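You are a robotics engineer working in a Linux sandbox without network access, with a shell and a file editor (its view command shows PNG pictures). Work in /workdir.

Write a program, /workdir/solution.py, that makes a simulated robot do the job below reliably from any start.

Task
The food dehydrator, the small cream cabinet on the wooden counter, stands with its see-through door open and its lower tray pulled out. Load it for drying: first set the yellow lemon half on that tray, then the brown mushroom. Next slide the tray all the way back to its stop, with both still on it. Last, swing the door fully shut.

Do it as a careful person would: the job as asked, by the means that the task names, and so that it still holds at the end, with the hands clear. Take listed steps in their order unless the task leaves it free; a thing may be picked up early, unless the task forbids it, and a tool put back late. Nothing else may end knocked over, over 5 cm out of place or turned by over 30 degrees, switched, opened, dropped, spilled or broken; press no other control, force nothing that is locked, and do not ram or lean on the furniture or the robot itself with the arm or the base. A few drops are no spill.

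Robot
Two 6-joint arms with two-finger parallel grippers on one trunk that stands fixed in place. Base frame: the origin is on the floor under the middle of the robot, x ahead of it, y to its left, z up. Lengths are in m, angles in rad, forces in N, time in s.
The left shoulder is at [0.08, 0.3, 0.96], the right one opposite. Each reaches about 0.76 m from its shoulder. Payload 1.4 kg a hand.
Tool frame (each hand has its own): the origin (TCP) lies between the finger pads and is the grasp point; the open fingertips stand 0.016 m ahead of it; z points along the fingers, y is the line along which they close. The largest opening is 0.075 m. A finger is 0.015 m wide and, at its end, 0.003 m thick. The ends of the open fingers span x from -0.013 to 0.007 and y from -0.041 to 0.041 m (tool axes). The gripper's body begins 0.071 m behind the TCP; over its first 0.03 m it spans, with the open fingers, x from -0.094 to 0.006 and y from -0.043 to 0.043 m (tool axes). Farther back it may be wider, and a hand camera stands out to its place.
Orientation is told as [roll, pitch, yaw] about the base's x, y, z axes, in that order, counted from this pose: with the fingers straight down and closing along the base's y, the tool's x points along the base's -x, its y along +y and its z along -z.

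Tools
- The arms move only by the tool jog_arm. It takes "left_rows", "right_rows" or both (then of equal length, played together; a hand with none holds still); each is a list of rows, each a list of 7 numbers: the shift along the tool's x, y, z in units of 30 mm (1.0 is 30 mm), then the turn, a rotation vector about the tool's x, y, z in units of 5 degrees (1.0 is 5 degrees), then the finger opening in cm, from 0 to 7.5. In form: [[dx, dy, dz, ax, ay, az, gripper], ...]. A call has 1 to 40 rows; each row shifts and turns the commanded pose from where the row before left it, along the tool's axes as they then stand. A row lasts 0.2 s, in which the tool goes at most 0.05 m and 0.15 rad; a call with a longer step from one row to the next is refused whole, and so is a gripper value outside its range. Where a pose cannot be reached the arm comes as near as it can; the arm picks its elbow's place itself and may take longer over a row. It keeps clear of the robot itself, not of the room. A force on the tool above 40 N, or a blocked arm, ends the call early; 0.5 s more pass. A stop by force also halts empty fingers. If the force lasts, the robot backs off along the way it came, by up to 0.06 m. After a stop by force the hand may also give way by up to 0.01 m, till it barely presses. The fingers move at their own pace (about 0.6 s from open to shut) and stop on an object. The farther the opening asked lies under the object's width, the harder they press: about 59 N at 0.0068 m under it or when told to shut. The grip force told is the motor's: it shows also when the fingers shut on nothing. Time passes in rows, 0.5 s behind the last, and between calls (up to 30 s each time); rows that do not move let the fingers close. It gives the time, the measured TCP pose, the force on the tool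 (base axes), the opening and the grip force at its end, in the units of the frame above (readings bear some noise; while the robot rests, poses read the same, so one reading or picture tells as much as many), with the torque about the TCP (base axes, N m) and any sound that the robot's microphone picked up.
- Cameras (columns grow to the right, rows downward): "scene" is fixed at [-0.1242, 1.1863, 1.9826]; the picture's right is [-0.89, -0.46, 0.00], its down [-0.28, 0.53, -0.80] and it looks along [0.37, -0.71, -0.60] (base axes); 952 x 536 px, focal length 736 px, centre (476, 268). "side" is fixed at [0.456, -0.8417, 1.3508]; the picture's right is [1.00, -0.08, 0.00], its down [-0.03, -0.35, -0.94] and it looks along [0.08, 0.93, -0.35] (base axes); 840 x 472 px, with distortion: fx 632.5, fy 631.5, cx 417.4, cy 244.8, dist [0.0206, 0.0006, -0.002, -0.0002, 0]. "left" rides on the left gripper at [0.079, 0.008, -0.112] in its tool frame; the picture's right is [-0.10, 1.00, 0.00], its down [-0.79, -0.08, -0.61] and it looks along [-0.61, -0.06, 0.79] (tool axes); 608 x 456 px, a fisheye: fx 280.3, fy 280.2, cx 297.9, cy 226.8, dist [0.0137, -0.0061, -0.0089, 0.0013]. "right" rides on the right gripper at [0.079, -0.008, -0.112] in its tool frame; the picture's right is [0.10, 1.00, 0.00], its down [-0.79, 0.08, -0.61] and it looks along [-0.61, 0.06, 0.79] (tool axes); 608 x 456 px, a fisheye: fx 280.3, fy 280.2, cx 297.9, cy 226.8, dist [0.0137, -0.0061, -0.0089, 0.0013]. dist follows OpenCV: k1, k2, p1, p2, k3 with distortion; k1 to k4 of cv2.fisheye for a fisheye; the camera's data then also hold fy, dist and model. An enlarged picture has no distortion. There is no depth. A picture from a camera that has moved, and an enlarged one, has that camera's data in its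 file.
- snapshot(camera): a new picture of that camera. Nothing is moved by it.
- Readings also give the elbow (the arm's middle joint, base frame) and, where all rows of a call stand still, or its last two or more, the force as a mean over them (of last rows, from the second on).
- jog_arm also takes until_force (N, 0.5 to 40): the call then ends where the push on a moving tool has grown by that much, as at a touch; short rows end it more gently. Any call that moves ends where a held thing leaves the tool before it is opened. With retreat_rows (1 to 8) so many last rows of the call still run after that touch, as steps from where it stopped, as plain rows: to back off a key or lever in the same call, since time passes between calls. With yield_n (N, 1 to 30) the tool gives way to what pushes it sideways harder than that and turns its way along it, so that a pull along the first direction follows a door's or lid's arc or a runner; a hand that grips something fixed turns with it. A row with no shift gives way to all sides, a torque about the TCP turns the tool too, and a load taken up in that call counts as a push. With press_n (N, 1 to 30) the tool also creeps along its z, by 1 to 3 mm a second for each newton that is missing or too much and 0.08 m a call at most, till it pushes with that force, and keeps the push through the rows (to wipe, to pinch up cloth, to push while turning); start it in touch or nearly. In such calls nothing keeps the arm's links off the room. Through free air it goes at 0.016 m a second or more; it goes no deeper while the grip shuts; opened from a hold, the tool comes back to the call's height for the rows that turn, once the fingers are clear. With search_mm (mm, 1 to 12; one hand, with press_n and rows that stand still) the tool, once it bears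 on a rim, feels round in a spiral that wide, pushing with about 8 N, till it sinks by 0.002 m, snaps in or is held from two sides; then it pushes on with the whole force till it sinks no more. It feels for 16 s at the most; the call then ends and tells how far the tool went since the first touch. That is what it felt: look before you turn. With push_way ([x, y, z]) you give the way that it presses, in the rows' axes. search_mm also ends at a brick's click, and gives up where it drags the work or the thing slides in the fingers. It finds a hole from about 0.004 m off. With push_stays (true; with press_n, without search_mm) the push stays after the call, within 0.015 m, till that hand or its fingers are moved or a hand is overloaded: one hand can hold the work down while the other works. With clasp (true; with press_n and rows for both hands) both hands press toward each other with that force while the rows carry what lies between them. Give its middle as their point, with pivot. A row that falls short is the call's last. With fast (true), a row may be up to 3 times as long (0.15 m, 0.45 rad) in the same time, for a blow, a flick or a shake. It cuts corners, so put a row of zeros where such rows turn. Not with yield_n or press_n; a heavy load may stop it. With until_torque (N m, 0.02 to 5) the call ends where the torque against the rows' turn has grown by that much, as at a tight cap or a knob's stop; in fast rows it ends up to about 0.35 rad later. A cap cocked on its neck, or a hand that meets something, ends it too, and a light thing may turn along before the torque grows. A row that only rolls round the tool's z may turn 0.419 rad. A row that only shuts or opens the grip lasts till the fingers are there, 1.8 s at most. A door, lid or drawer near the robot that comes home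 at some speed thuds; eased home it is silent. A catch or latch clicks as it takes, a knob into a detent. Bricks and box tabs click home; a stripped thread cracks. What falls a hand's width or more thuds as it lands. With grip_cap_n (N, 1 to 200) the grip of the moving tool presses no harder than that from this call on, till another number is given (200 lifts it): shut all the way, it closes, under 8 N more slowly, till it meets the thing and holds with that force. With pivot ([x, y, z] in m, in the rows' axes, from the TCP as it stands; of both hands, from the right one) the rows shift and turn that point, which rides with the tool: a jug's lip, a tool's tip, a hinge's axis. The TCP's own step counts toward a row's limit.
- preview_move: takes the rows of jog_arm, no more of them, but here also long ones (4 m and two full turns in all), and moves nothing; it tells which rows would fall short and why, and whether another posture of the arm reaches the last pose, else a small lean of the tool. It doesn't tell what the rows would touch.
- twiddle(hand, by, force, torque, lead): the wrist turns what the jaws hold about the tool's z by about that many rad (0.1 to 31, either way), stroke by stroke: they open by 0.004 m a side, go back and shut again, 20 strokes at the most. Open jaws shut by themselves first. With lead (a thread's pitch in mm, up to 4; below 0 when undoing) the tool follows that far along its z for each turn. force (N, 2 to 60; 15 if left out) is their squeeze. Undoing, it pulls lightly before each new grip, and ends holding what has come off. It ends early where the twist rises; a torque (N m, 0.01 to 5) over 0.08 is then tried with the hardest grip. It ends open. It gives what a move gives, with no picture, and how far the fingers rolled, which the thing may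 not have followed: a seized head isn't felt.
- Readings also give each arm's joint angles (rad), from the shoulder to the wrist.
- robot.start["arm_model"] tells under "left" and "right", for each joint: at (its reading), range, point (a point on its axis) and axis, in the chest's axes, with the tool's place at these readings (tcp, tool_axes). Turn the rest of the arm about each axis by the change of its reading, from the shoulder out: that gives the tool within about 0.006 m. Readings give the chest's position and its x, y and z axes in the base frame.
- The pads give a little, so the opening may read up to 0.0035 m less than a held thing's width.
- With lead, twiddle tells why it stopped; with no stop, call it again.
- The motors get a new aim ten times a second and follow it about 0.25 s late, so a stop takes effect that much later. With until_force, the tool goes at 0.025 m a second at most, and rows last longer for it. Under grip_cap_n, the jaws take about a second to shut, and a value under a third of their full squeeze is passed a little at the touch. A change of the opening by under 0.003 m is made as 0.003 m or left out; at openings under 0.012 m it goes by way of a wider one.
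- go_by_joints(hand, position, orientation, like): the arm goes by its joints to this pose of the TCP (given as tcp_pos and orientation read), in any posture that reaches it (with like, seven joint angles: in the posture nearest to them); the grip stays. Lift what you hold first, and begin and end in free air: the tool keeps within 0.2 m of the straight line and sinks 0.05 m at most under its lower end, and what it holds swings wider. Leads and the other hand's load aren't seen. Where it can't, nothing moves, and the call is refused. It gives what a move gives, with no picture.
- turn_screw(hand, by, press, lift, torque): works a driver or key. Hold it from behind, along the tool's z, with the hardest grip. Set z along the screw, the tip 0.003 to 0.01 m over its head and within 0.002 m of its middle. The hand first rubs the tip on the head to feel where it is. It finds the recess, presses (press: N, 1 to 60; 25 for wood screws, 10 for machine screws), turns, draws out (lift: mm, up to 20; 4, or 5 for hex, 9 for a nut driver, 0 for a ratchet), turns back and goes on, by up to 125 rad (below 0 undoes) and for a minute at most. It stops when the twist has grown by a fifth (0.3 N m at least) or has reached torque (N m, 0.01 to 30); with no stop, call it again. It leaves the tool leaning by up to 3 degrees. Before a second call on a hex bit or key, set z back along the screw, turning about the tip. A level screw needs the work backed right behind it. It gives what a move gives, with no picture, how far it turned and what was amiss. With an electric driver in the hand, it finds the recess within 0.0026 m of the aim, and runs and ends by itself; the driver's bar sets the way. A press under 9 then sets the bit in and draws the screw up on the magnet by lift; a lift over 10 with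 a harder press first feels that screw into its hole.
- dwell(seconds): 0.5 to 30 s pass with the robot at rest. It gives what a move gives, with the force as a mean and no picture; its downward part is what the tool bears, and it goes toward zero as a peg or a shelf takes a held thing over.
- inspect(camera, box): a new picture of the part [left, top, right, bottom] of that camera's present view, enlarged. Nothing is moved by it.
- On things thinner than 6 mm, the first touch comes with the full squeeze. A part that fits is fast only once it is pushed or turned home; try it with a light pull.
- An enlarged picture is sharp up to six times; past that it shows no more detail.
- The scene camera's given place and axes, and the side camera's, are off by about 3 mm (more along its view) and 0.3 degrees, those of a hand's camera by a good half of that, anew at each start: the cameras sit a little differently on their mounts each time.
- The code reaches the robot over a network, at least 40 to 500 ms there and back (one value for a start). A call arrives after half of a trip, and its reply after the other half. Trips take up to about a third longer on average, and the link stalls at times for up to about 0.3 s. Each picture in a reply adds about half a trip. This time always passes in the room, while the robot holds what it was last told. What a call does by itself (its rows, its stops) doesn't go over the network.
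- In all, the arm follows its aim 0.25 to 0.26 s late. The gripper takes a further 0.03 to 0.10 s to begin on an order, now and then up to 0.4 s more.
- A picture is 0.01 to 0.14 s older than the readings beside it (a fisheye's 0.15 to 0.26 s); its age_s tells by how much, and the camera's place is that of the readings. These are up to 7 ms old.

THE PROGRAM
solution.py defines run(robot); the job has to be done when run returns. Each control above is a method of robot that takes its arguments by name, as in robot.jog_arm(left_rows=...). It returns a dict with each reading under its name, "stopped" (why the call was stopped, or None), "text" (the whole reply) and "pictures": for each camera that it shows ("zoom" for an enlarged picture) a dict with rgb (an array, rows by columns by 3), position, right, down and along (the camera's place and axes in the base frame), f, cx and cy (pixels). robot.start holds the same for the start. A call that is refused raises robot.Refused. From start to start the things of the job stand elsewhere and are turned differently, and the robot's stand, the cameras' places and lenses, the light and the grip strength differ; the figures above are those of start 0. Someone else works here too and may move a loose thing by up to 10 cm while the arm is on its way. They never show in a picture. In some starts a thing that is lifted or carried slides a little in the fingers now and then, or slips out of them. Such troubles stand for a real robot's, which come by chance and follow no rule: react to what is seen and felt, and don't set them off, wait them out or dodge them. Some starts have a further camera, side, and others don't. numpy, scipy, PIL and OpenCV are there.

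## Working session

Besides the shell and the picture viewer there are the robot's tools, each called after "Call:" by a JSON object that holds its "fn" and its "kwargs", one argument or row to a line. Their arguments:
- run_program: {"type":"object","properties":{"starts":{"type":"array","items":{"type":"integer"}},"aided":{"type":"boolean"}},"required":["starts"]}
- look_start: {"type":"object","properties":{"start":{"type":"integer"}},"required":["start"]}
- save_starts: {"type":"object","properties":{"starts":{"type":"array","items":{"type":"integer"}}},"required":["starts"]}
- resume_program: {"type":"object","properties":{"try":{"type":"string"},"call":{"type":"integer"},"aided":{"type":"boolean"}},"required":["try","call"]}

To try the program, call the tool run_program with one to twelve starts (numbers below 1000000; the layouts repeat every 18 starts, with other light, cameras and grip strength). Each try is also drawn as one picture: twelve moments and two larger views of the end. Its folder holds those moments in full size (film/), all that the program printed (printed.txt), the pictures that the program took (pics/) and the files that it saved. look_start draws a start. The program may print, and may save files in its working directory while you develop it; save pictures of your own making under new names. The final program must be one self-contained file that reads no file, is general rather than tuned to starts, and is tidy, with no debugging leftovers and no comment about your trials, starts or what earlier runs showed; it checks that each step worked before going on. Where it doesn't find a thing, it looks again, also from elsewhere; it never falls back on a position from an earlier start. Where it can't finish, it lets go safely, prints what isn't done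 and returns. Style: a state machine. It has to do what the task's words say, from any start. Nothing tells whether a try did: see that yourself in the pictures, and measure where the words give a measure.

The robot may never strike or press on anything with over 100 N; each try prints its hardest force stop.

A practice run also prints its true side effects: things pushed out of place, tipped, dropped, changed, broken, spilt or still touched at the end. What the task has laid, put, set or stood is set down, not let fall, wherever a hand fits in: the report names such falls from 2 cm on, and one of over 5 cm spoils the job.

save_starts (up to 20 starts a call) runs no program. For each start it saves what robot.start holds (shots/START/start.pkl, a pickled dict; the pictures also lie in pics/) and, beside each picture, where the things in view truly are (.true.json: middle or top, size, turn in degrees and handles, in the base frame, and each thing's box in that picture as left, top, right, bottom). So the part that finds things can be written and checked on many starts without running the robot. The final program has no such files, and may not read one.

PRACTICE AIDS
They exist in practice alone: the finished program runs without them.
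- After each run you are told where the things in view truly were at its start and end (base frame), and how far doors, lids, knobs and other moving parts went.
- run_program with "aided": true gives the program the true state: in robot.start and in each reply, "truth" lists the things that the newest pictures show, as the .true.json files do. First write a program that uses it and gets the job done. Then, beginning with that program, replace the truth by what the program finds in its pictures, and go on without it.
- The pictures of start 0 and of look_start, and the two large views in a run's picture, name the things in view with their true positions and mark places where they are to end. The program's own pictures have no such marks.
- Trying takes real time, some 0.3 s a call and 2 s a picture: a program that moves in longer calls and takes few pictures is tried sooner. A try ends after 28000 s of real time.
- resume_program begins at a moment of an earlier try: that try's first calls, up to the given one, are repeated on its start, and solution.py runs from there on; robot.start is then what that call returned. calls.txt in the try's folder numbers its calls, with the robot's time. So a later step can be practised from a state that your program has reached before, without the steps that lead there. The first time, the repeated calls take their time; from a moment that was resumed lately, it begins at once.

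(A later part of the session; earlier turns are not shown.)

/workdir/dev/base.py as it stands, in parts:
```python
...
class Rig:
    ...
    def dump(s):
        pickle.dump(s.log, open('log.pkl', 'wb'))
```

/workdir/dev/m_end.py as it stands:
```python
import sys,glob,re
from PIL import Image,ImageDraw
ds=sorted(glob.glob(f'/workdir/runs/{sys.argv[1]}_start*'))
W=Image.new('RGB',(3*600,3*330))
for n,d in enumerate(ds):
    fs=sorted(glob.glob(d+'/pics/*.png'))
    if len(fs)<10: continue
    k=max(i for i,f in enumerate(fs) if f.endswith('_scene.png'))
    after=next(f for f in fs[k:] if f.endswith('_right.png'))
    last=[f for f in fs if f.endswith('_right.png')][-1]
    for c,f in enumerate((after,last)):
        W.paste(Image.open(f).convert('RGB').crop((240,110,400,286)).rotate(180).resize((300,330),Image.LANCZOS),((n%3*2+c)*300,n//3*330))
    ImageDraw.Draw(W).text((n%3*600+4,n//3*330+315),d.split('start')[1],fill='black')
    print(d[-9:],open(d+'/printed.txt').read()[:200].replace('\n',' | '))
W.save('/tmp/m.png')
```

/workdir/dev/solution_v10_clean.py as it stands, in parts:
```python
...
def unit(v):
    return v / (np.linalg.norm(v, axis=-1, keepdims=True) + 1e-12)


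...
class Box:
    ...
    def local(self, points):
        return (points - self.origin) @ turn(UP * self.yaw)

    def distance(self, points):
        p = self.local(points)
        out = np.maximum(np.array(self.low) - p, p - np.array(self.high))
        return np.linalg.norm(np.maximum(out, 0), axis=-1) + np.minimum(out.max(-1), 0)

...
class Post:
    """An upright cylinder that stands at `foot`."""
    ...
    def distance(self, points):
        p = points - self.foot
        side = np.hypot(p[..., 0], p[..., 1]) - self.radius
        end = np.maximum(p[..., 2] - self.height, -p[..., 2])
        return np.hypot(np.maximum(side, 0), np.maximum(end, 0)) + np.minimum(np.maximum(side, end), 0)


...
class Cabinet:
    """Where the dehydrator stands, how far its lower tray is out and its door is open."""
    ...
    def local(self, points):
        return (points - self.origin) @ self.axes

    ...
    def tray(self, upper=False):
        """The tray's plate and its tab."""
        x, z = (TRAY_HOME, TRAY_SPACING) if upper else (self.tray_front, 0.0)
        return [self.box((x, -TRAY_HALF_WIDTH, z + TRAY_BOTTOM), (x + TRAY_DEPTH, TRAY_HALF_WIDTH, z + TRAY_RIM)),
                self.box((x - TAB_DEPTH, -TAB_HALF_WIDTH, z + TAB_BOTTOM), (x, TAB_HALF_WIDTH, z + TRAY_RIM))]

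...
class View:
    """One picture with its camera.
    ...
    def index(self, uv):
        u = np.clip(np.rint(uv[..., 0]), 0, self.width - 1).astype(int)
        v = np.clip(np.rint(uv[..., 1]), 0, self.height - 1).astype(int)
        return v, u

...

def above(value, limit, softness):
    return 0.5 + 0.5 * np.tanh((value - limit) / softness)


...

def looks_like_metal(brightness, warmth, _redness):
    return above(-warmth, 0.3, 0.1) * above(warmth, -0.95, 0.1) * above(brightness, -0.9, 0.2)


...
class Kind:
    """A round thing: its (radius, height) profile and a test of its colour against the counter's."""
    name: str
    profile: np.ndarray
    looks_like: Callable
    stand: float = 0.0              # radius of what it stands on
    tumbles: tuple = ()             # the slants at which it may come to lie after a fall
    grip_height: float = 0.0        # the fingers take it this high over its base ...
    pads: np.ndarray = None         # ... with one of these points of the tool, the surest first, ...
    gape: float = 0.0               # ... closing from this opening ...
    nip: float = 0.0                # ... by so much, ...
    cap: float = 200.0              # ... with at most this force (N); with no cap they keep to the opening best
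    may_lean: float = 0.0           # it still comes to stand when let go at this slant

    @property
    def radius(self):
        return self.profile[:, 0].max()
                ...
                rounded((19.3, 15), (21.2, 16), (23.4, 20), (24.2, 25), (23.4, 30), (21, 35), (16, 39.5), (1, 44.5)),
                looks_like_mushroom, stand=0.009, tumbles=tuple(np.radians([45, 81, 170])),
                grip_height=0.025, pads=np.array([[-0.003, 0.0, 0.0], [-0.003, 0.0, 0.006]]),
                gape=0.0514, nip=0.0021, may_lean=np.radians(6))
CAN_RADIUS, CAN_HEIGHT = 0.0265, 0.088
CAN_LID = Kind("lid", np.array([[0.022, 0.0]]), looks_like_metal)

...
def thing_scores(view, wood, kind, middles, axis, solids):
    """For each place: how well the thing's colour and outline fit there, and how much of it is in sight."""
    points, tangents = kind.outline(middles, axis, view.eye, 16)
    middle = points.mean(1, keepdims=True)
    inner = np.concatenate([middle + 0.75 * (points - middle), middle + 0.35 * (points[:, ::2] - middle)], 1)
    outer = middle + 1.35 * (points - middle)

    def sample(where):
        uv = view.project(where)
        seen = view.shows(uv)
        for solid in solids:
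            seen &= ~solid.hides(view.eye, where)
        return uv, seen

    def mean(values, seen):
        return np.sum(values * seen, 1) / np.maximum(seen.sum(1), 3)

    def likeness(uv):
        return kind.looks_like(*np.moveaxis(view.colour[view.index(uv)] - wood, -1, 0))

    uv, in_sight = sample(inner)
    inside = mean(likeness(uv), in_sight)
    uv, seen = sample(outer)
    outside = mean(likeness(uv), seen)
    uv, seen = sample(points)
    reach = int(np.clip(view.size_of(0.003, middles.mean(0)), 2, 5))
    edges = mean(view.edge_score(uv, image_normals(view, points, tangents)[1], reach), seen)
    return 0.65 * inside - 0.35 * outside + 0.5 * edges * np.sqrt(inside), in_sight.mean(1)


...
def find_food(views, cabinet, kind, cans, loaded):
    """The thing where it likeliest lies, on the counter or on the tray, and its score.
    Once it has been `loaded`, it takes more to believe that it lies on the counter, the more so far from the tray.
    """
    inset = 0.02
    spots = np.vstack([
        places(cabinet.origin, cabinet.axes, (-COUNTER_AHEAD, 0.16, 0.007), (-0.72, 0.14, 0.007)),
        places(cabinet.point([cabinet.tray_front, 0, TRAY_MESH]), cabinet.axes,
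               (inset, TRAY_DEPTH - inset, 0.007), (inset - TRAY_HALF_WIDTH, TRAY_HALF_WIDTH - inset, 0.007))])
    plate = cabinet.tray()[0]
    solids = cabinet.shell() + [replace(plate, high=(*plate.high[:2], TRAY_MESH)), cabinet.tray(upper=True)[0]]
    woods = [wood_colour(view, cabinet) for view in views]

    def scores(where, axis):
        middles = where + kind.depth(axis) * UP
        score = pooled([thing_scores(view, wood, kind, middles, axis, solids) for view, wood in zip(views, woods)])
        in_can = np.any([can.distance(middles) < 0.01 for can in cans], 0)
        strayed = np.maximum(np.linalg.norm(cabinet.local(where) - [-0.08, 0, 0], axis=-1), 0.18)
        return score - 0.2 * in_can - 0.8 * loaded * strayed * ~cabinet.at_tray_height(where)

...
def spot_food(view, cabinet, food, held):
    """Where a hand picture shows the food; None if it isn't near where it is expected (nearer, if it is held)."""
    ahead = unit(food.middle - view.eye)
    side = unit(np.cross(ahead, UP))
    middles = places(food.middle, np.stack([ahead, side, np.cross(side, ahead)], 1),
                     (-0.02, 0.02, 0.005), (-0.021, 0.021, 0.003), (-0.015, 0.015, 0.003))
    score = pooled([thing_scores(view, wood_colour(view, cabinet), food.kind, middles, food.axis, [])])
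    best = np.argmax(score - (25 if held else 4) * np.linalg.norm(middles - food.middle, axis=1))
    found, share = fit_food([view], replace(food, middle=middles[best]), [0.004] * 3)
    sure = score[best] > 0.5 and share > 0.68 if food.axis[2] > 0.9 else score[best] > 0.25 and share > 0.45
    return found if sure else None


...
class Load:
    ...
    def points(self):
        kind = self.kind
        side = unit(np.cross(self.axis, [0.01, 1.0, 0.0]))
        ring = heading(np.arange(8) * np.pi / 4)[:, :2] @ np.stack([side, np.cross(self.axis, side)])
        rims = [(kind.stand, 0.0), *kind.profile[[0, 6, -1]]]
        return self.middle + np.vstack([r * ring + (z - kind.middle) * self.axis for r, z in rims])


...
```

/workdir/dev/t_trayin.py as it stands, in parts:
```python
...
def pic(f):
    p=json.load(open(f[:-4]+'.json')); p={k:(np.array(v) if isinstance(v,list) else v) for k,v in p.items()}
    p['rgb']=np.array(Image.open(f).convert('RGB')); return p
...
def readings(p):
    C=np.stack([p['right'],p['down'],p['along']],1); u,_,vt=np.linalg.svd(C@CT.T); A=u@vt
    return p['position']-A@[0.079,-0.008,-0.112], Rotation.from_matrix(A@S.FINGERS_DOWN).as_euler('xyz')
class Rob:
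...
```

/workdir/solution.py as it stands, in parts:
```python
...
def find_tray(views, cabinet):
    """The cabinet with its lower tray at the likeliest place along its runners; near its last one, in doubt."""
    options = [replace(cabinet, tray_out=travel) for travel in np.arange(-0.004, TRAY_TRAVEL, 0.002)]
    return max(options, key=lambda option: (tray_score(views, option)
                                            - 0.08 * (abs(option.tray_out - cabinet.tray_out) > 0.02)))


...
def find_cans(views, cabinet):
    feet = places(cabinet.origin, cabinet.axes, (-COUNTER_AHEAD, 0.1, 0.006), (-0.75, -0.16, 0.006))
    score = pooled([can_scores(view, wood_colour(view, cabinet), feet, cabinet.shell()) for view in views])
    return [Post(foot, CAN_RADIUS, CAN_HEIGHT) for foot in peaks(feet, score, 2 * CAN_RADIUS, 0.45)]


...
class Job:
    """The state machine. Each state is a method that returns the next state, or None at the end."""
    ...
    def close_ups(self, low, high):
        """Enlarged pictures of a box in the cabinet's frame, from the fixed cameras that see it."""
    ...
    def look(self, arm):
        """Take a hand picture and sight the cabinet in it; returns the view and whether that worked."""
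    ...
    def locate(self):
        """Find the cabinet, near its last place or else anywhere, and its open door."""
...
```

```bash
cd /workdir/dev; sed -i "s/after=next(f for f in fs\[k:\] if f.endswith('_right.png'))/after=next((f for f in fs[k:] if f.endswith('_right.png')),fs[-1])/" m_end.py; python3 m_end.py 081; cat t_trayin.py | head -70; cat t_hidden.py | head -50; sed -n 83,130p ../solution.py; sed -n 298,440p ../solution.py
```

```text
start5075 
start5080 
start5081 
start5082 
start5083 
start5084 
start5085 
start5086 
start5087 no way to take the mushroom | no way to take the mushroom | Not done: mushroom on the tray, tray slid in, door shut | 
import sys, glob, json, pickle, os, importlib.util
import numpy as np
from PIL import Image
spec=importlib.util.spec_from_file_location('S','/workdir/dev/solution_v10_clean.py'); S=importlib.util.module_from_spec(spec); sys.modules['S']=S; spec.loader.exec_module(S)
from scipy.spatial.transform import Rotation
base=pickle.load(open(sorted(glob.glob('/workdir/shots/*/start.pkl'))[0],'rb'))
def pic(f):
    p=json.load(open(f[:-4]+'.json')); p={k:(np.array(v) if isinstance(v,list) else v) for k,v in p.items()}
    p['rgb']=np.array(Image.open(f).convert('RGB')); return p
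CT=np.array([[0.10,1.0,0],[-0.79,0.08,-0.61],[-0.61,0.06,0.79]]).T
u,_,vt=np.linalg.svd(CT); CT=u@vt
def readings(p):
    C=np.stack([p['right'],p['down'],p['along']],1); u,_,vt=np.linalg.svd(C@CT.T); A=u@vt
    return p['position']-A@[0.079,-0.008,-0.112], Rotation.from_matrix(A@S.FINGERS_DOWN).as_euler('xyz')
class Rob:
    class Refused(Exception): pass
    def __init__(s,files,start): s.files=files; s.start=start
    def snapshot(s,camera): f=s.files.pop(0); assert camera in f,(camera,f); return {'pictures':{camera:pic(f)}}
    def inspect(s,camera,box): f=s.files.pop(0); assert 'zoom' in f,f; return {'pictures':{'zoom':pic(f)}}
def cases(run):
    fs=sorted(glob.glob(f'/workdir/runs/{run}/pics/*.png')); kinds=[f.split('_')[-1][:-4] for f in fs]
    out=[]
    for i,k in enumerate(kinds):
        if k=='scene' and i>6:
            j=i
            while j<len(fs) and kinds[j]!='right' and kinds[j]!='left': j+=1
            if j<len(fs) and kinds[j]=='right':
                e=j+1
                while e<len(fs) and kinds[e]=='zoom': e+=1
                out.append((fs[i:e],fs[j]))
    return out
def survey(files,rf):
    st=dict(base); st['pictures']={n:None for n in ('scene','side') if any(n in f for f in files)}
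    st['right_tcp_pos'],st['right_orientation']=readings(pic(rf)); st['right_grip_width']=0.075
    job=S.Job(Rob(list(files),st)); job.locate()
    view,ok=job.look(job.right)
    views=[view]+job.close_ups((-S.COUNTER_AHEAD,-0.62,0.0),(0.05,0.13,0.05))
    return job,views,ok
if __name__=='__main__':
    T=np.arange(-0.004,0.04,0.002)
    print('      ',' '.join(f'{t*1000:3.0f}' for t in T))
    for run in sys.argv[1:]:
        for files,rf in cases(run)[:3]:
            job,views,ok=survey(files,rf); c=S.replace(job.cabinet,tray_out=0.0)
            print(run,rf[-13:-10],ok,c.origin.round(4),round(np.degrees(c.yaw),1),'est',round(S.find_tray(views,c).tray_out*1000))
            for v in views: print('      ',' '.join(f'{S.tray_score([v],S.replace(c,tray_out=t))*100:3.0f}' for t in T))
from t_trayin import *
def first(run):
    fs=sorted(glob.glob(f'/workdir/runs/{run}/pics/*.png')); fs=[f for f in fs if '/000_' not in f][:7]
    job,views,ok=survey(fs,[f for f in fs if 'right' in f][0])
    job.cabinet=S.find_tray(views,job.cabinet); job.cans=S.find_cans(views,job.cabinet)
    for k in S.FOOD: job.find(views,k)
    return job
def sightgap(job,food,g):
    tcp,axes=g.pose(food); eye=tcp+axes@S.CAMERA_IN_TOOL; ahead=S.unit(food.middle-eye)
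    s=np.linspace(0.03,0.8,20); line=eye+s[:,None]*(food.middle-eye)
    return min((c.distance(line)/s).min() for c in job.cans)
if __name__=='__main__':
  for run in sys.argv[1:]:
    job=first(run); kind=S.MUSHROOM; food=job.food[kind]; c=job.cabinet
    job.food[S.LEMON]=S.Food.resting(S.LEMON,c.point([-0.06,0.04,S.TRAY_MESH])); job.on_tray[S.LEMON]=True
    print(run,food.middle.round(3),[k.foot.round(3) for k in job.cans])
    solids=job.solids(job.right,without=[kind])+c.tray()+c.door()
    for g in S.plan_grasps(job.right,food,c.counter(),solids,[])[::2]:
        z=g.axes[:,2]; print(f' tilt {np.degrees(np.arccos(-z[2])):.0f} yaw {np.degrees(np.arctan2(z[1],z[0])):.0f} merit {g.merit*1000:.1f} worth {g.worth*1000:.1f} sight {sightgap(job,food,g)*1000:.0f} place {job.plan_placing(g.load).merit*1000:.1f}')
class Box:
    """A box from `low` to `high` in a frame that stands at `origin`, turned by `yaw`."""
    origin: np.ndarray
    yaw: float
    low: tuple
    high: tuple

    def local(self, points):
        return (points - self.origin) @ turn(UP * self.yaw)

    def distance(self, points):
        p = self.local(points)
        out = np.maximum(np.array(self.low) - p, p - np.array(self.high))
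        return np.linalg.norm(np.maximum(out, 0), axis=-1) + np.minimum(out.max(-1), 0)

    def hides(self, eye, points):
        """Whether the box lies between the eye and each of the points."""
        start = self.local(eye)
        way = self.local(points) - start + 1e-12
        a = (np.array(self.low) + 5e-4 - start) / way
        b = (np.array(self.high) - 5e-4 - start) / way
        enter, leave = np.minimum(a, b).max(-1), np.maximum(a, b).min(-1)
        return (enter < leave) & (enter < 1) & (leave > 0)


@dataclass(frozen=True)
class Post:
    """An upright cylinder that stands at `foot`."""
    foot: np.ndarray
    radius: float
    height: float

    def distance(self, points):
        p = points - self.foot
        side = np.hypot(p[..., 0], p[..., 1]) - self.radius
        end = np.maximum(p[..., 2] - self.height, -p[..., 2])
        return np.hypot(np.maximum(side, 0), np.maximum(end, 0)) + np.minimum(np.maximum(side, end), 0)


@dataclass(frozen=True)
class Balls:
    centres: np.ndarray
    radii: np.ndarray

    def distance(self, points):
        squares = np.sum(points ** 2, -1)[..., None] - 2 * points @ self.centres.T + np.sum(self.centres ** 2, -1)
        return (np.sqrt(np.maximum(squares, 0)) - self.radii).min(-1)

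class View:
    """One picture with its camera.

    `colour` holds brightness, warmth and redness as logarithms, so that shade changes only the
    first; `blocked` marks the pixels that show the robot itself.
    """

    def __init__(self, picture):
        self.picture = picture
        self.eye = np.array(picture["position"], float)
        self.axes = np.stack([picture["right"], picture["down"], picture["along"]], 1).astype(float)
        self.focal = np.array([picture["f"], picture.get("fy", picture["f"])], float)
        self.centre = np.array([picture["cx"], picture["cy"]], float) - 0.5
        self.model = picture.get("model")
        self.height, self.width = picture["rgb"].shape[:2]
        self.blocked = np.zeros((self.height, self.width), np.uint8)
        light = np.log(cv2.GaussianBlur(picture["rgb"].astype(np.float32), (0, 0), 0.9) + 8.0)
        red, green, blue = cv2.split(light)
        self.colour = cv2.merge([(red + green + blue) / 3, red - blue, red - green - (red - blue) / 3])
        weighted = self.colour * np.float32([1.0, 1.0, 3.0])
        self.slope = [cv2.Sobel(weighted, cv2.CV_32F, dx, 1 - dx, ksize=3, scale=1 / 8) for dx in (1, 0)]
        self.maps = {}
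        if self.model == "fisheye":
            v, u = np.mgrid[:self.height, :self.width]
            self.blocked[np.hypot(u - self.centre[0], v - self.centre[1]) > 1.1 * self.focal[0]] = 1

    def pixels(self, local):
        """Pixel positions of points given in the camera's own axes."""
        x, y, z = local[..., 0], local[..., 1], local[..., 2]
        k = self.picture.get("dist")
        if self.model == "fisheye":
            r = np.hypot(x, y) + 1e-12
            t = np.arctan2(r, z)
            q = np.minimum(t * t, 2.0)
            scale = t * (1 + q * (k[0] + q * (k[1] + q * (k[2] + q * k[3])))) / r
            a, b = x * scale, y * scale
        else:
            z = np.maximum(z, 1e-3)
            a, b = x / z, y / z
            if self.model == "radial":
                q = np.minimum(a * a + b * b, 2.0)
                scale = 1 + q * (k[0] + q * (k[1] + q * k[4]))
                a, b = (a * scale + 2 * k[2] * a * b + k[3] * (q + 2 * a * a),
                        b * scale + 2 * k[3] * a * b + k[2] * (q + 2 * b * b))
        return np.stack([a, b], -1) * self.focal + self.centre

    def project(self, points):
        return self.pixels((points - self.eye) @ self.axes)

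    def size_of(self, length, point):
        """How many pixels a length takes up at this point."""
        offset = point - self.eye
        depth = np.linalg.norm(offset, axis=-1) if self.model == "fisheye" else offset @ self.axes[:, 2]
        return self.focal[0] * length / np.maximum(depth, 1e-3)

    def index(self, uv):
        u = np.clip(np.rint(uv[..., 0]), 0, self.width - 1).astype(int)
        v = np.clip(np.rint(uv[..., 1]), 0, self.height - 1).astype(int)
        return v, u

    def shows(self, uv):
        inside = (uv[..., 0] > 2) & (uv[..., 0] < self.width - 3) & (uv[..., 1] > 2) & (uv[..., 1] < self.height - 3)
        return inside & (self.blocked[self.index(uv)] == 0)

    def block(self, centres, radii, margin):
        """Mark what the balls cover in the picture."""
        for centre, radius in zip(centres, radii):
            if (centre - self.eye) @ self.axes[:, 2] > radius:
                u, v = np.clip(self.project(centre), -1e4, 1e4)
                cv2.circle(self.blocked, (int(u), int(v)), int(self.size_of(radius + margin, centre)), 1, -1)

    def contrast(self, uv, normal):
        """The change of colour per pixel across an edge with this normal."""
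        if uv.size == 0:
            return np.zeros(uv.shape[:-1])
        dx, dy = (cv2.remap(slope, uv.astype(np.float32), None, cv2.INTER_LINEAR) for slope in self.slope)
        return np.linalg.norm(dx * normal[..., :1] + dy * normal[..., 1:], axis=-1)

    def edge_maps(self, reach):
        """For each direction, how surely (0 to 255) an edge runs that way within about `reach` pixels."""
        if reach not in self.maps:
            if 0 not in self.maps:
                self.maps[0] = [self.thin_edges(k * np.pi / EDGE_DIRECTIONS) for k in range(EDGE_DIRECTIONS)]
            disc = cv2.getStructuringElement(cv2.MORPH_ELLIPSE, (2 * int(reach / 2 + 0.5) + 1,) * 2)
            self.maps[reach] = np.stack([cv2.GaussianBlur(cv2.dilate(m, disc), (0, 0), reach / 2)
                                         for m in self.maps[0]])
        return self.maps[reach]

    def thin_edges(self, angle):
        c, s = float(np.cos(angle)), float(np.sin(angle))
        across = np.linalg.norm(self.slope[0] * c + self.slope[1] * s, axis=-1)
        along = np.linalg.norm(self.slope[1] * c - self.slope[0] * s, axis=-1)
        strength = np.maximum(across - 1.5 * along - 0.004, 0)
        return np.rint(255 * strength / (strength + 0.025) * (1 - self.blocked)).astype(np.uint8)

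    def edge_score(self, uv, normal, reach):
        direction = np.rint(np.arctan2(normal[..., 1], normal[..., 0]) * EDGE_DIRECTIONS / np.pi)
        return self.edge_maps(reach)[(direction.astype(int) % EDGE_DIRECTIONS, *self.index(uv))] / 255

    def nearest_edges(self, uv, normal, reach):
        """Along each normal: the offset (pixels) of the likeliest edge, and how clear it is."""
        steps = np.arange(-np.ceil(reach) - 1, np.ceil(reach) + 1.1, 0.5)
        line = uv[:, None] + steps[:, None] * normal[:, None]
        profile = self.contrast(line, normal[:, None])
        before, here, after = profile[:, :-2], profile[:, 1:-1], profile[:, 2:]
        clear = np.where((here >= before) & (here > after), here / (here + 0.04), 0) * self.shows(line[:, 1:-1])
        best = np.argmax(clear * np.exp(-0.5 * (steps[1:-1] / reach) ** 2), 1)
        pick = np.arange(len(uv)), best
        bend = np.minimum(before[pick] - 2 * here[pick] + after[pick], -1e-9)
        return steps[1:-1][best] + 0.25 * np.clip((before[pick] - after[pick]) / bend, -1, 1), clear[pick]


def image_normals(view, points, tangents):
    uv = view.project(points)
    way = unit(view.project(points + 1e-3 * tangents) - uv)
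    return uv, np.stack([way[..., 1], -way[..., 0]], -1)


def moved(picture, twist, position):
    """The same picture, with its camera turned by the matrix `twist` and put at `position`."""
    return {**picture, "position": position, **{name: twist @ picture[name] for name in ("right", "down", "along")}}


def hand_view(picture, tcp, axes, opening):
    """A hand camera's picture, with the gripper marked."""
    view = View(picture)
    g = opening / 2
    finger = np.array([[0.008, g - 0.001, 0.017], [-0.014, g - 0.001, 0.017], [0.008, g + 0.005, 0.017],
                       [0.008, g + 0.028, -0.057], [0.008, g - 0.001, -0.07], [0.008, g + 0.028, -0.068],
                       [-0.05, g - 0.001, -0.05], [-0.085, g + 0.012, -0.06]])
    body = np.array([[x, y, z] for x in (-0.094, 0.008) for y in (-0.052, 0.052) for z in (-0.06, -0.2)])
    for corners in (finger, finger * [1, -1, 1], body):
        uv = view.project(tcp + corners @ axes.T)
        cv2.fillConvexPoly(view.blocked, cv2.convexHull(np.rint(uv).astype(np.int32)), 1)
    view.blocked = cv2.dilate(view.blocked, np.ones((7, 7), np.uint8))
    return view


# ------------------------------------------------------------------ finding the cabinet

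GOOD_FIT = 0.55                     # the share of a model's edge points that have to find their edge
```

View /tmp/m.png

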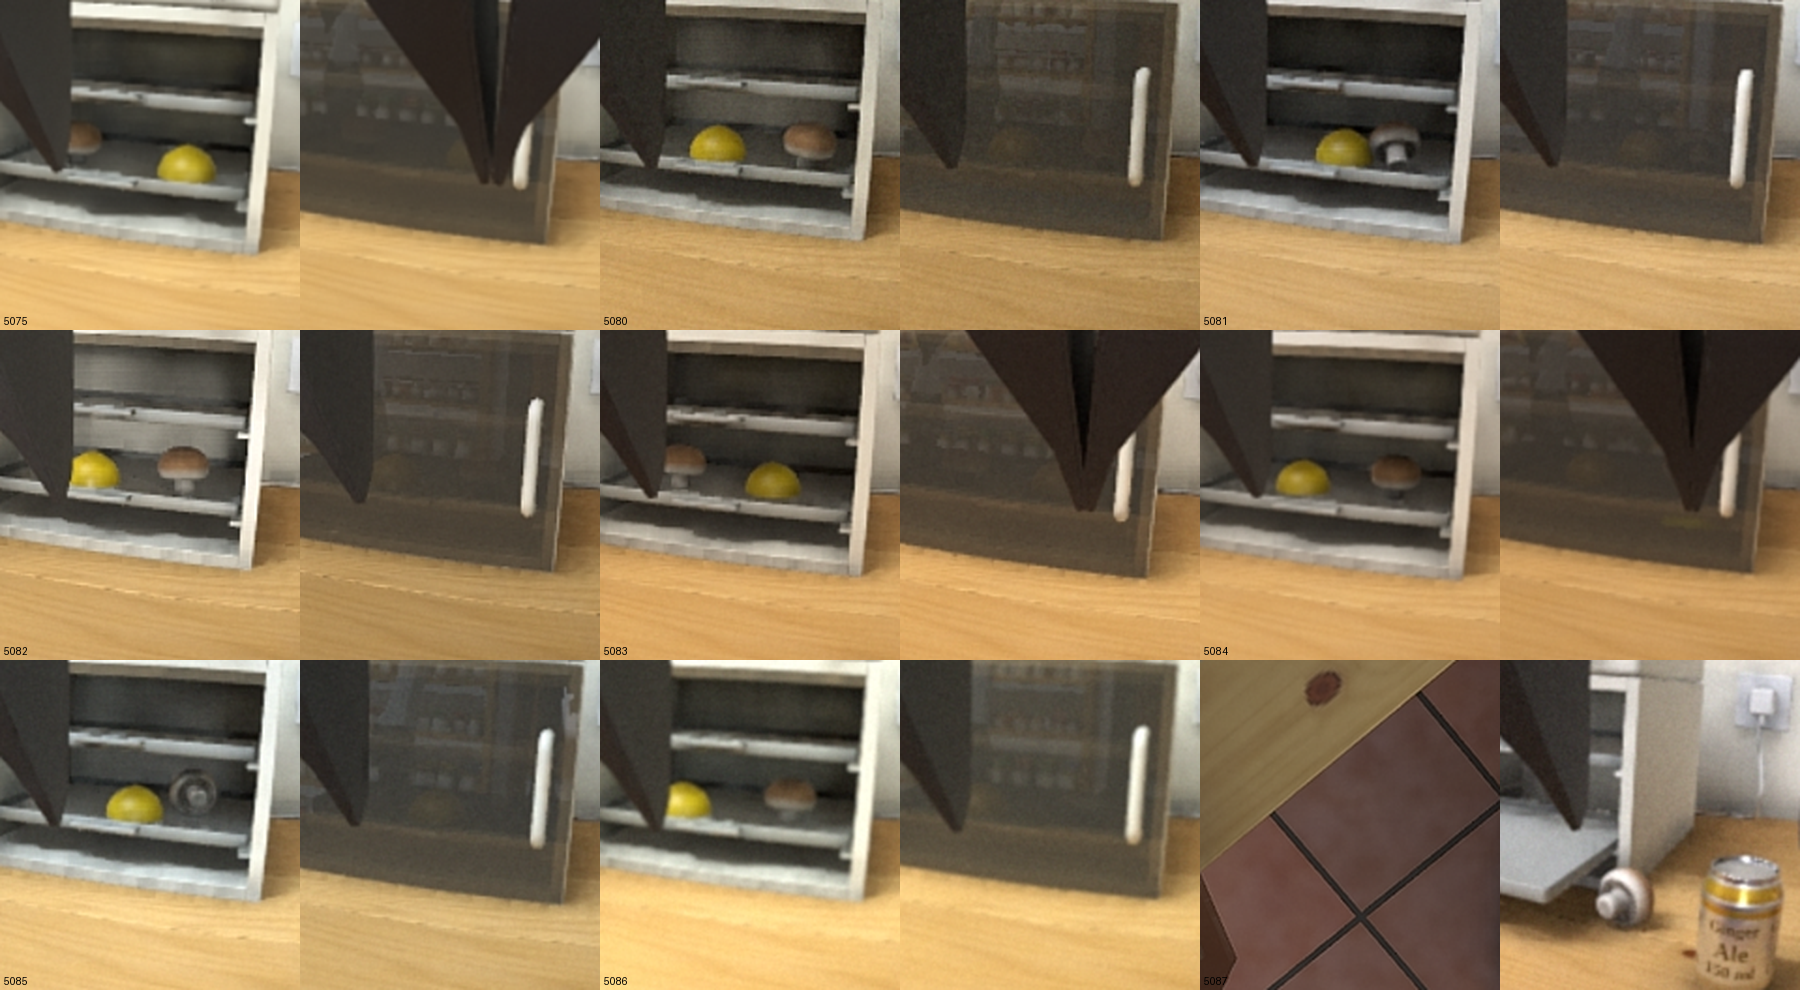

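```bash
cd /workdir/runs/081_start5087; ls pics/*.png | sed 's/pics\///' | tr '\n' ' ' | cut -c1-1500; echo; sed -n 30,80p calls.txt | cut -c1-150; python3 - <<'E'
from PIL import Image, ImageDraw
import glob
fs=[f for f in sorted(glob.glob('pics/*_right.png')) if 40<=int(f[5:8])<=80]
W=Image.new('RGB',(4*456,342*((len(fs)+3)//4)))
for i,f in enumerate(fs):
    im=Image.open(f).convert('RGB').rotate(180).resize((456,342)); ImageDraw.Draw(im).text((4,4),f,fill='red'); W.paste(im,(i%4*456,i//4*342))
W.save('/tmp/m.png'); print(fs)
E
```

```text
000_left.png 000_right.png 000_scene.png 000_side.png 001_scene.png 002_side.png 003_zoom.png 004_zoom.png 007_right.png 008_zoom.png 009_zoom.png 014_right.png 020_right.png 026_right.png 029_right.png 038_right.png 039_zoom.png 040_zoom.png 045_right.png 051_right.png 055_right.png 056_zoom.png 057_zoom.png 062_right.png 068_right.png 073_right.png 079_right.png 083_right.png 084_zoom.png 085_zoom.png 089_right.png 092_right.png 093_zoom.png 094_zoom.png 097_scene.png 098_side.png 099_zoom.png 100_zoom.png 101_right.png 102_zoom.png 103_zoom.png 106_scene.png 107_side.png 108_zoom.png 109_zoom.png 110_right.png 111_zoom.png 112_zoom.png 115_scene.png 116_side.png 117_zoom.png 118_zoom.png 119_right.png 120_zoom.png 121_zoom.png 124_scene.png 125_side.png 126_zoom.png 127_zoom.png 128_right.png 129_zoom.png 130_zoom.png 133_scene.png 134_side.png 135_zoom.png 136_zoom.png 137_right.png 138_zoom.png 139_zoom.png 142_scene.png 143_side.png 144_zoom.png 145_zoom.png 146_right.png 147_zoom.png 148_zoom.png 151_scene.png 152_side.png 153_zoom.png 154_zoom.png 155_right.png 156_zoom.png 157_zoom.png 159_scene.png 160_side.png 161_zoom.png 162_zoom.png 163_right.png 164_zoom.png 165_zoom.png 167_scene.png 168_side.png 169_zoom.png 170_zoom.png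 171_right.png 172_zoom.png 173_zoom.png 175_scene.png 176_side.png 177_zoom.png 178_zoom.png 179_right.png 180_zoom.png 181_zoom.png 183_scene.png 184_side.png 185_zoom.png 186_zoom.png 187_right.png 188_zoom.png 189_zoom.png 191_scene.png 19

30 61.1 s snapshot
31 61.8 s inspect
32 61.9 s inspect
33 71.3 s jog_arm
34 77.9 s jog_arm
35 78.0 s snapshot
36 79.8 s jog_arm
37 81.6 s jog_arm
38 83.0 s jog_arm
39 84.4 s jog_arm
40 84.5 s snapshot
41 86.5 s jog_arm
42 92.2 s jog_arm
43 92.3 s snapshot
44 93.2 s inspect
45 93.3 s inspect
46 103.9 s jog_arm
47 109.8 s jog_arm
48 109.9 s snapshot
49 111.7 s jog_arm
50 113.6 s jog_arm
51 115.0 s jog_arm
52 116.4 s jog_arm
53 116.5 s snapshot
54 118.1 s jog_arm
55 119.5 s jog_arm
56 120.7 s jog_arm
57 121.8 s jog_arm
58 121.9 s snapshot
59 123.3 s jog_arm
60 124.9 s jog_arm
61 126.1 s jog_arm
62 127.3 s jog_arm
63 127.4 s snapshot
64 129.4 s jog_arm
65 135.9 s jog_arm
66 136.0 s snapshot
67 136.8 s inspect
68 137.0 s inspect
69 149.5 s jog_arm
70 156.7 s jog_arm
71 156.8 s snapshot
72 164.9 s jog_arm
73 165.0 s snapshot
74 165.8 s inspect
75 166.0 s inspect
76 178.3 s jog_arm
77 178.4 s snapshot
78 178.6 s snapshot
79 178.8 s inspect
80 179.0 s inspect
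['pics/045_right.png', 'pics/051_right.png', 'pics/055_right.png', 'pics/062_right.png', 'pics/068_right.png', 'pics/073_right.png', 'pics/079_right.png']
```

View /tmp/m.png

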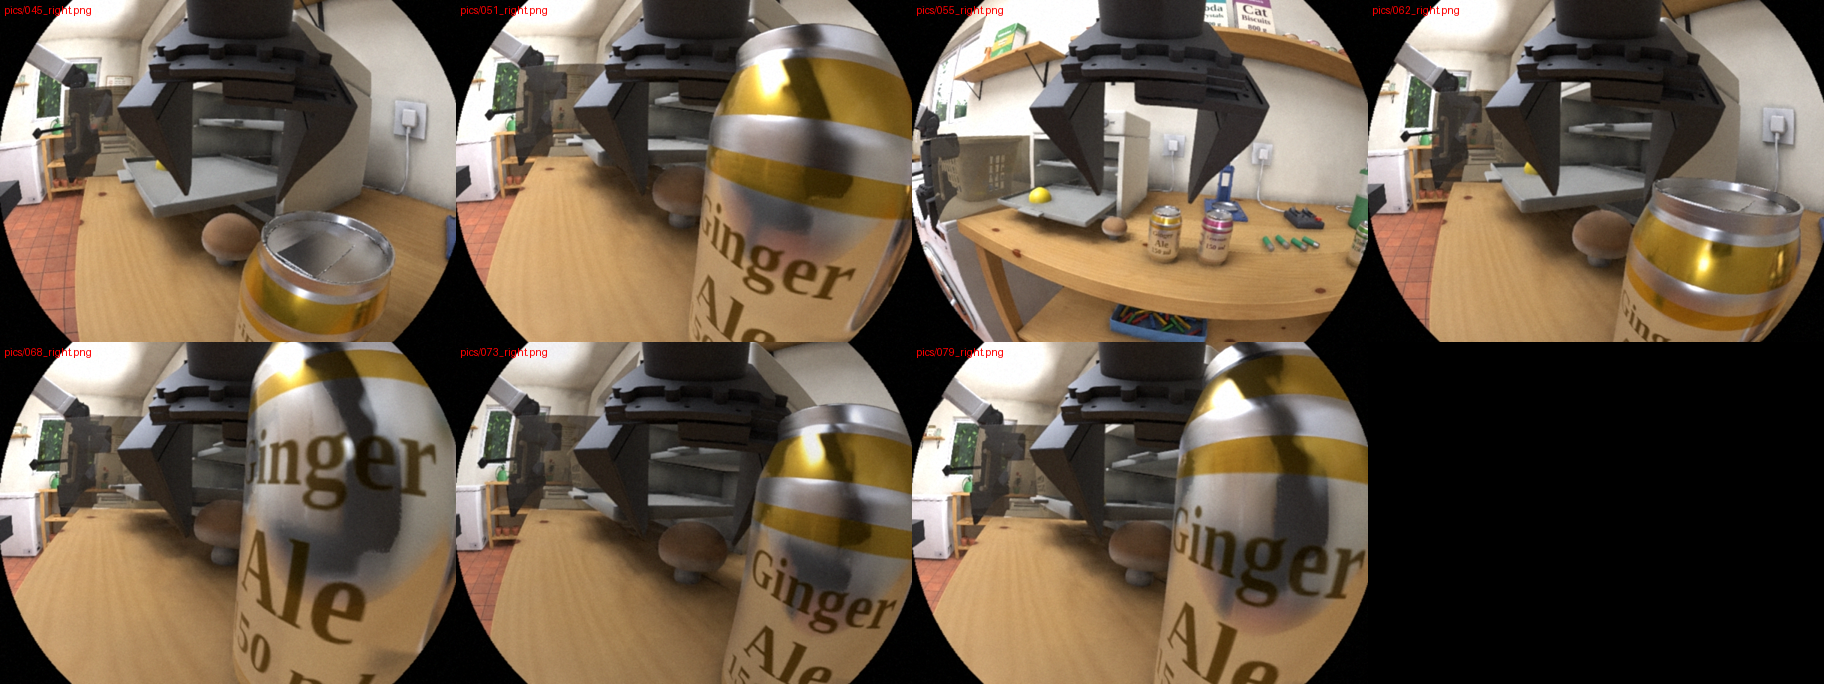

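```bash
cd /workdir; df -h . | tail -1; ls runs | cut -c1-3 | uniq -c | tr '\n' ' '; echo; for d in runs/0[4-8]*_start*; do n=$(ls $d/pics/*.png 2>/dev/null | wc -l); p=$(head -c 100 $d/printed.txt 2>/dev/null | tr '\n' '|'); case "$p" in *slip*|*"no way"*|*"Not done"*) echo "$d $n $p";; esac; done | cut -c1-170; ls runs/081_start5087; sed -n 916,975p solution.py; sed -n 1080,1113p solution.py
```

```text
/dev/vda        252G  9.6G   72G  12% /
      1 002       2 003       2 004       1 005       1 006       4 007       1 008       1 009       1 010       1 011       1 012       1 013       8 014       6 015       8 016       1 017       1 018       1 019       1 020       1 021       9 022      11 023       9 025       9 026       1 027       1 028       1 029       1 030       1 031       1 032       1 033       1 034       1 035       1 036       1 037       1 038       1 039       1 040       1 041       1 042       1 043       9 044       9 045       1 046       1 047       1 048       9 049       9 050       9 051       1 052       1 053       1 054       1 056       1 057       1 058       1 059       1 060       1 061       1 062       9 063       1 064       1 065       1 066       9 067       1 068       1 069       9 070       1 071       1 072       1 073       9 074       1 075       1 076       1 077       9 078       9 079       1 080       9 081 
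runs/066_start5031 114 no way to push the door|no way to push the door|no way to push the door|no way to push the door|no w
runs/067_start5036 4 the right arm: a pose on its way is out of reach|Not done: lemon half on the tray, mushroom on the t
runs/081_start5087 143 no way to take the mushroom|no way to take the mushroom|Not done: mushroom on the tray, tray slid in
calls.txt
film
film.png
pics
printed.txt
solution.py
class Arm:
    """One arm. Its poses are the hand's true ones, as far as the sightings so far tell."""

    def __init__(self, robot, hand, readings):
        self.robot, self.hand, self.readings = robot, hand, readings
        self.kinematics = Kinematics(robot.start, hand)
        self.errors, self.covariance = np.zeros(len(FIRST_DOUBT)), np.diag(FIRST_DOUBT ** 2)
        self.opening = self.width
        self.aim = self.reading()       # the reading that the present command gives in free air
        self.drag = np.zeros(6)         # which way friction holds each joint back, from -1 to 1
        self.clicks = 0                 # how many were heard while it moved

    @property
    def width(self):
        return float(np.clip(self.readings[f"{self.hand}_grip_width"], 0, WIDE_OPEN))

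    @property
    def squeeze(self):
        return self.readings[f"{self.hand}_gripper_force"]

    @property
    def holds(self):
        """Whether the fingers press on something as thick as the food."""
        return self.width > 0.025 and self.squeeze > 0.45

    @property
    def force(self):
        return np.array(self.readings[f"{self.hand}_wrist_force"])

    def reading(self):
        angles = self.readings[f"{self.hand}_orientation"]
        axes = Rotation.from_euler("xyz", angles).as_matrix() @ FINGERS_DOWN
        return np.array(self.readings[f"{self.hand}_tcp_pos"]), axes

    def pose(self):
        tcp, axes = self.reading()
        error = self.kinematics.effect(tcp, axes) @ self.errors
        return tcp + error[3:], turn(error[:3]) @ axes

    def balls(self):
        return self.kinematics.balls(*self.pose(), self.width)

    def bulk(self):
        """The arm as an obstacle to the other one."""
        centres, radii = self.balls()
        keep = [2, 14, 22, 34, 37, *range(-11, -3)]
        return Balls(centres[keep], np.maximum(radii[keep], 0.05))

    def reading_for(self, tcp, axes):
        read_tcp, read_axes = tcp, axes
        for _ in range(3):
            error = self.kinematics.effect(read_tcp, read_axes) @ self.errors
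            read_tcp, read_axes = tcp - error[3:], turn(-error[:3]) @ axes
        return read_tcp, read_axes

    def command(self):
        tcp, axes = self.aim
        lead = self.kinematics.effect(tcp, axes)[:, :6] @ (FRICTION_LAG * self.drag)
        return tcp + lead[3:], turn(lead[:3]) @ axes

    def snapshot(self):
        return self.robot.snapshot(camera=self.hand)["pictures"][self.hand]

    def view(self, picture):
        """A picture just taken by this hand, with its camera where it truly is."""
        (read_tcp, read_axes), (tcp, axes) = self.reading(), self.pose()
        twist = axes @ read_axes.T
        return hand_view(moved(picture, twist, tcp + twist @ (picture["position"] - read_tcp)), tcp, axes, self.width)

    def sight(self, view, cabinet):
        """Learn the arm's errors from the cabinet in a hand picture; returns whether that worked."""
        effect = self.kinematics.effect(*self.reading())
        change, covariance, share = sight_cabinet(view, self.pose()[0], cabinet, effect, self.covariance)
        if share < GOOD_FIT:
            return False
        self.errors = self.errors + change[:-1]
        self.covariance = covariance[:-1, :-1] + np.diag(DRIFT ** 2) * 0.1
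        return True


# ------------------------------------------------------------------ planning

FINGER_COUNT = 2 * len(FINGER_BALLS)
HAND_COUNT = FINGER_COUNT + len(BODY_BALLS) + len(CAMERA_BALLS) + 2     # with the wrist and the knuckle
USUAL_TILT = np.radians(55)
CARRY_HEIGHT, CARRY_INSET = 0.04, 0.11      # a load travels no higher over the counter, and no nearer its edge
HOVER = 0.028                       # a load waits this high over the tray
RISE = 0.04                         # the open hand rises this far to be clear of what it has set down
RUN_UP, DOOR_RUN_UP = 0.04, 0.027   # a push begins this far before the tray, or the door
PUSH_OPENING = 0.005
HAND_OVER = np.radians(25)          # an arm that can't shut the door leaves it at least this wide
SURE_SLANT = np.radians(54)         # the fingers meet the door farther off square only if nothing else will do
```

```bash
cd /workdir/dev; cat > t_cache.py <<'E'
# replays the looking of recorded runs and keeps every survey's views (camera data, masks), cabinet and cans
from t_trayin import *
import zlib
def replay(run):
    fs=sorted(glob.glob(f'/workdir/runs/{run}/pics/*.png')); fs=[f for f in fs if '/000_' not in f]
    if len(fs)<8: return []
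    kinds=[f.split('_')[-1][:-4] for f in fs]
    st=dict(base); st['pictures']={n:None for n in ('scene','side') if n in kinds}
    n=len(st['pictures']); rob=Rob([],st); job=S.Job(rob); out=[]; i=0
    while i<len(fs):
        if kinds[i]=='scene' and kinds[i+n:i+n+1]==['zoom']:
            e=i+n
            while e<len(fs) and kinds[e]=='zoom': e+=1
            rob.files=fs[i:e]
            if e<len(fs) and kinds[e]=='right' and job.cabinet:
                r=job.right.readings; r['right_tcp_pos'],r['right_orientation']=readings(pic(fs[e]))
            try: job.locate()
            except Exception as x: print('locate',run,fs[i][-14:],repr(x)[:60])
            i=e; continue
        if kinds[i]=='right' and kinds[i+1:i+2]==['zoom'] and kinds[i-1]!='left' and job.cabinet:
            e=i+1
            while e<len(fs) and kinds[e]=='zoom': e+=1
            r=job.right.readings; r['right_tcp_pos'],r['right_orientation']=readings(pic(fs[i])); r['right_grip_width']=0.075
            rob.files=fs[i:e]
            try:
                view,ok=job.look(job.right)
                views=[view]+job.close_ups((-S.COUNTER_AHEAD,-0.62,0.0),(0.05,0.13,0.05))
                if ok:
                    job.cabinet=S.find_tray(views,job.cabinet); cans=S.find_cans(views,job.cabinet)
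                    out.append(dict(run=run,files=fs[i:e],cams=[{k:v for k,v in w.picture.items() if k!='rgb'} for w in views],
                        masks=[zlib.compress(w.blocked.tobytes()) for w in views],
                        cab=dict(vars(job.cabinet)),cans=[c.foot for c in cans]))
            except Exception as x: print('survey',run,fs[i][-14:],repr(x)[:60])
            i=e; continue
        i+=1
    return out
if __name__=='__main__':
    os.makedirs('/workdir/dev/surveys',exist_ok=True)
    for run in sys.argv[1:]:
        f=f'/workdir/dev/surveys/{run}.pkl'
        if not os.path.exists(f):
            o=replay(run); pickle.dump(o,open(f,'wb')); print(run,len(o),flush=True)
E
export OMP_NUM_THREADS=1 OPENBLAS_NUM_THREADS=1
ls ../runs | grep -E '^0(63|67|70|74|78|79|81|51|50)_' | sort -r > /tmp/runs.txt; wc -l /tmp/runs.txt; grep -n "class Cabinet" -A8 ../solution.py | head -12
(time timeout 560 xargs -a /tmp/runs.txt -P2 -n5 python3 t_cache.py) 2>&1 | tr '\n' ';' | cut -c1-3000
```

```text
81 /tmp/runs.txt
133:class Cabinet:
134-    """Where the dehydrator stands, how far its lower tray is out and its door is open."""
135-    origin: np.ndarray
136-    yaw: float = 0.0
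137-    tray_out: float = TRAY_TRAVEL
138-    door_angle: float = DOOR_WIDEST
139-
140-    @property
141-    def axes(self):
081_start5082 4;081_start5081 8;081_start5080 4;081_start5087 20;081_start5075 6;081_start5086 5;079_start5079 4;079_start5078 4;081_start5085 7;081_start5084 5;079_start5077 8;081_start5083 5;079_start5076 5;079_start5073 7;079_start5072 4;079_start5075 12;079_start5071 4;079_start5074 4;078_start5070 7;078_start5068 4;078_start5067 7;078_start5069 9;078_start5066 4;078_start5063 7;078_start5065 4;078_start5062 4;078_start5064 5;074_start5061 4;074_start5058 4;074_start5057 5;074_start5060 8;074_start5056 4;074_start5059 4;074_start5055 4;074_start5053 4;074_start5054 4;070_start5048 5;070_start5052 10;070_start5047 7;070_start5051 10;070_start5046 6;070_start5045 4;070_start5050 8;070_start5044 6;070_start5049 6;067_start5043 5;067_start5038 4;067_start5042 4;067_start5037 7;067_start5036 0;067_start5041 5;067_start5040 4;067_start5031 5;067_start5039 6;063_start5035 4;063_start5029 4;063_start5034 9;063_start5026 4;063_start5021 4;063_start5033 7;051_start5029 6;063_start5032 4;051_start5028 4;063_start5031 5;051_start5027 4;063_start5030 4;051_start5026 4;051_start5022 4;051_start5025 4;051_start5021 8;051_start5024 4;050_start5020 4;051_start5023 4;050_start5019 5;050_start5017 7;050_start5018 5;050_start5016 4;050_start5012 4;050_start5015 7;050_start5014 5;050_start5013 4;;real	8m59.037s;user	17m0.221s;sys	0m14.462s;
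```

```bash
cd /workdir/dev; cp -r src src_v10_keep 2>/dev/null; cat > /tmp/ed.py <<'E'
import glob
def rep(old,new):
    hits=[f for f in sorted(glob.glob('/workdir/dev/src/*.py')) if old in open(f).read()]
    assert len(hits)==1 and open(hits[0]).read().count(old)==1,(old,hits)
    s=open(hits[0]).read(); open(hits[0],'w').write(s.replace(old,new))
E
cat mk.sh; python3 - <<'E'
import sys; sys.path.insert(0,'/tmp')
from ed import rep
rep('''        return np.hypot(np.maximum(side, 0), np.maximum(end, 0)) + np.minimum(np.maximum(side, end), 0)
''','''        return np.hypot(np.maximum(side, 0), np.maximum(end, 0)) + np.minimum(np.maximum(side, end), 0)

    def hides(self, eye, points):
        """Whether the post lies between the eye and each of the points."""
        start, way = eye - self.foot, points - eye
        flat = np.sum(way[..., :2] ** 2, -1)
        nearest = -way[..., :2] @ start[:2] / flat
        half = np.sqrt(np.maximum(nearest ** 2 - (start[:2] @ start[:2] - self.radius ** 2) / flat, 0))
        enter, leave = np.maximum(nearest - half, 0), np.minimum(nearest + half, 1)
        return (enter < leave) & (start[2] + np.minimum(enter * way[..., 2], leave * way[..., 2]) < self.height)
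''')
rep('''def looks_like_metal(brightness''','''def looks_pale(brightness''')
rep('''np.array([[0.022, 0.0]]), looks_like_metal)''','''np.array([[0.022, 0.0]]), looks_pale)''')
rep('''    tumbles: tuple = ()             # the slants at which it may come to lie after a fall
''','''    tumbles: tuple = ()             # the slants at which it may come to lie after a fall
    pale_below: float = -1.0        # under this height it is pale, which shows once it has tumbled
''')
rep('''tumbles=tuple(np.radians([45, 81, 170])),
''','''tumbles=tuple(np.radians([45, 81, 170])), pale_below=0.022,
''')
rep('''    outer = middle + 1.35 * (points - middle)
''','''    outer = middle + 1.35 * (points - middle)
    heights = kind.middle + (inner - middle - 0.6 * kind.radius * unit(middle - view.eye)) @ axis
    pale = (heights < kind.pale_below) & (axis[2] < UPRIGHT)
''')
rep('''        return kind.looks_like(*np.moveaxis(view.colour[view.index(uv)] - wood, -1, 0))
''','''        colour = np.moveaxis(view.colour[view.index(uv)] - wood, -1, 0)
        own = kind.looks_like(*colour)
        return np.where(pale[:, :uv.shape[1]], PALE_WORTH * looks_pale(*colour), own) if pale.any() else own
''')
rep('''def above(value, limit, softness):''','''UPRIGHT = 0.9                       # a thing stands if its axis rises at least so steeply
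PALE_WORTH = 0.7                    # much else is pale too, so a pale underside counts for less than a colour


def above(value, limit, softness):''')
rep('''if food.axis[2] > 0.9 else''','''if food.axis[2] > UPRIGHT else''')
rep('''cabinet.tray(upper=True)[0]]
    woods''','''cabinet.tray(upper=True)[0]] + cans
    woods''')
rep('''        in_can = np.any([can.distance(middles) < 0.01 for can in cans], 0)
''','')
rep('''score - 0.2 * in_can - 0.8''','''score - 0.8''')
E
cat src/*.py > cand.py; python3 -c "import cand"
cat > t_eval.py <<'E'
import sys,glob,pickle,zlib,importlib.util,numpy as np,os
from PIL import Image
def load(path,name='S'):
    spec=importlib.util.spec_from_file_location(name,path); m=importlib.util.module_from_spec(spec); sys.modules[name]=m; spec.loader.exec_module(m); return m
def views_of(S,c):
    vs=[]
    for f,cam,m in zip(c['files'],c['cams'],c['masks']):
        v=S.View({**cam,'rgb':np.array(Image.open(f).convert('RGB'))}); v.blocked=np.frombuffer(zlib.decompress(m),np.uint8).reshape(v.blocked.shape).copy(); vs.append(v)
    return vs,S.Cabinet(**c['cab']),[S.Post(f,S.CAN_RADIUS,S.CAN_HEIGHT) for f in c['cans']]
def allcases(pat='*'):
    return [c for f in sorted(glob.glob(f'/workdir/dev/surveys/{pat}.pkl')) for c in pickle.load(open(f,'rb'))]
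def key(c): return c['run']+'/'+c['files'][0][-13:-10]
if __name__=='__main__':
    S=load(sys.argv[1]); out={}
    cs=allcases(sys.argv[3] if len(sys.argv)>3 else '*')
    for c in cs:
        vs,cab,cans=views_of(S,c)
        food,score=S.find_food(vs,cab,S.MUSHROOM,cans,cab.tray_out<0.05)
        out[key(c)]=(score,cab.local(food.foot),food.axis,cab.tray_out,food.middle)
    pickle.dump(out,open(sys.argv[2],'wb'))
E
export OMP_NUM_THREADS=1 OPENBLAS_NUM_THREADS=1
(time python3 t_eval.py solution_v10_clean.py /tmp/e10.pkl) 2>&1 | grep real & (time python3 t_eval.py cand.py /tmp/e11.pkl) 2>&1 | grep -v '^$\|user\|sys'; wait
```

```text
#!/bin/bash
# mk.sh extra1.py ... : library + extras -> solution.py
cd /workdir/dev; cat src/[0-8]*.py "$@" > ../solution.py; python3 -m py_compile ../solution.py && echo built; rm -rf ../__pycache__
Still running in the background as job /tmp/bash_jobs.1000/d955417ac703 (pid 2959).
```

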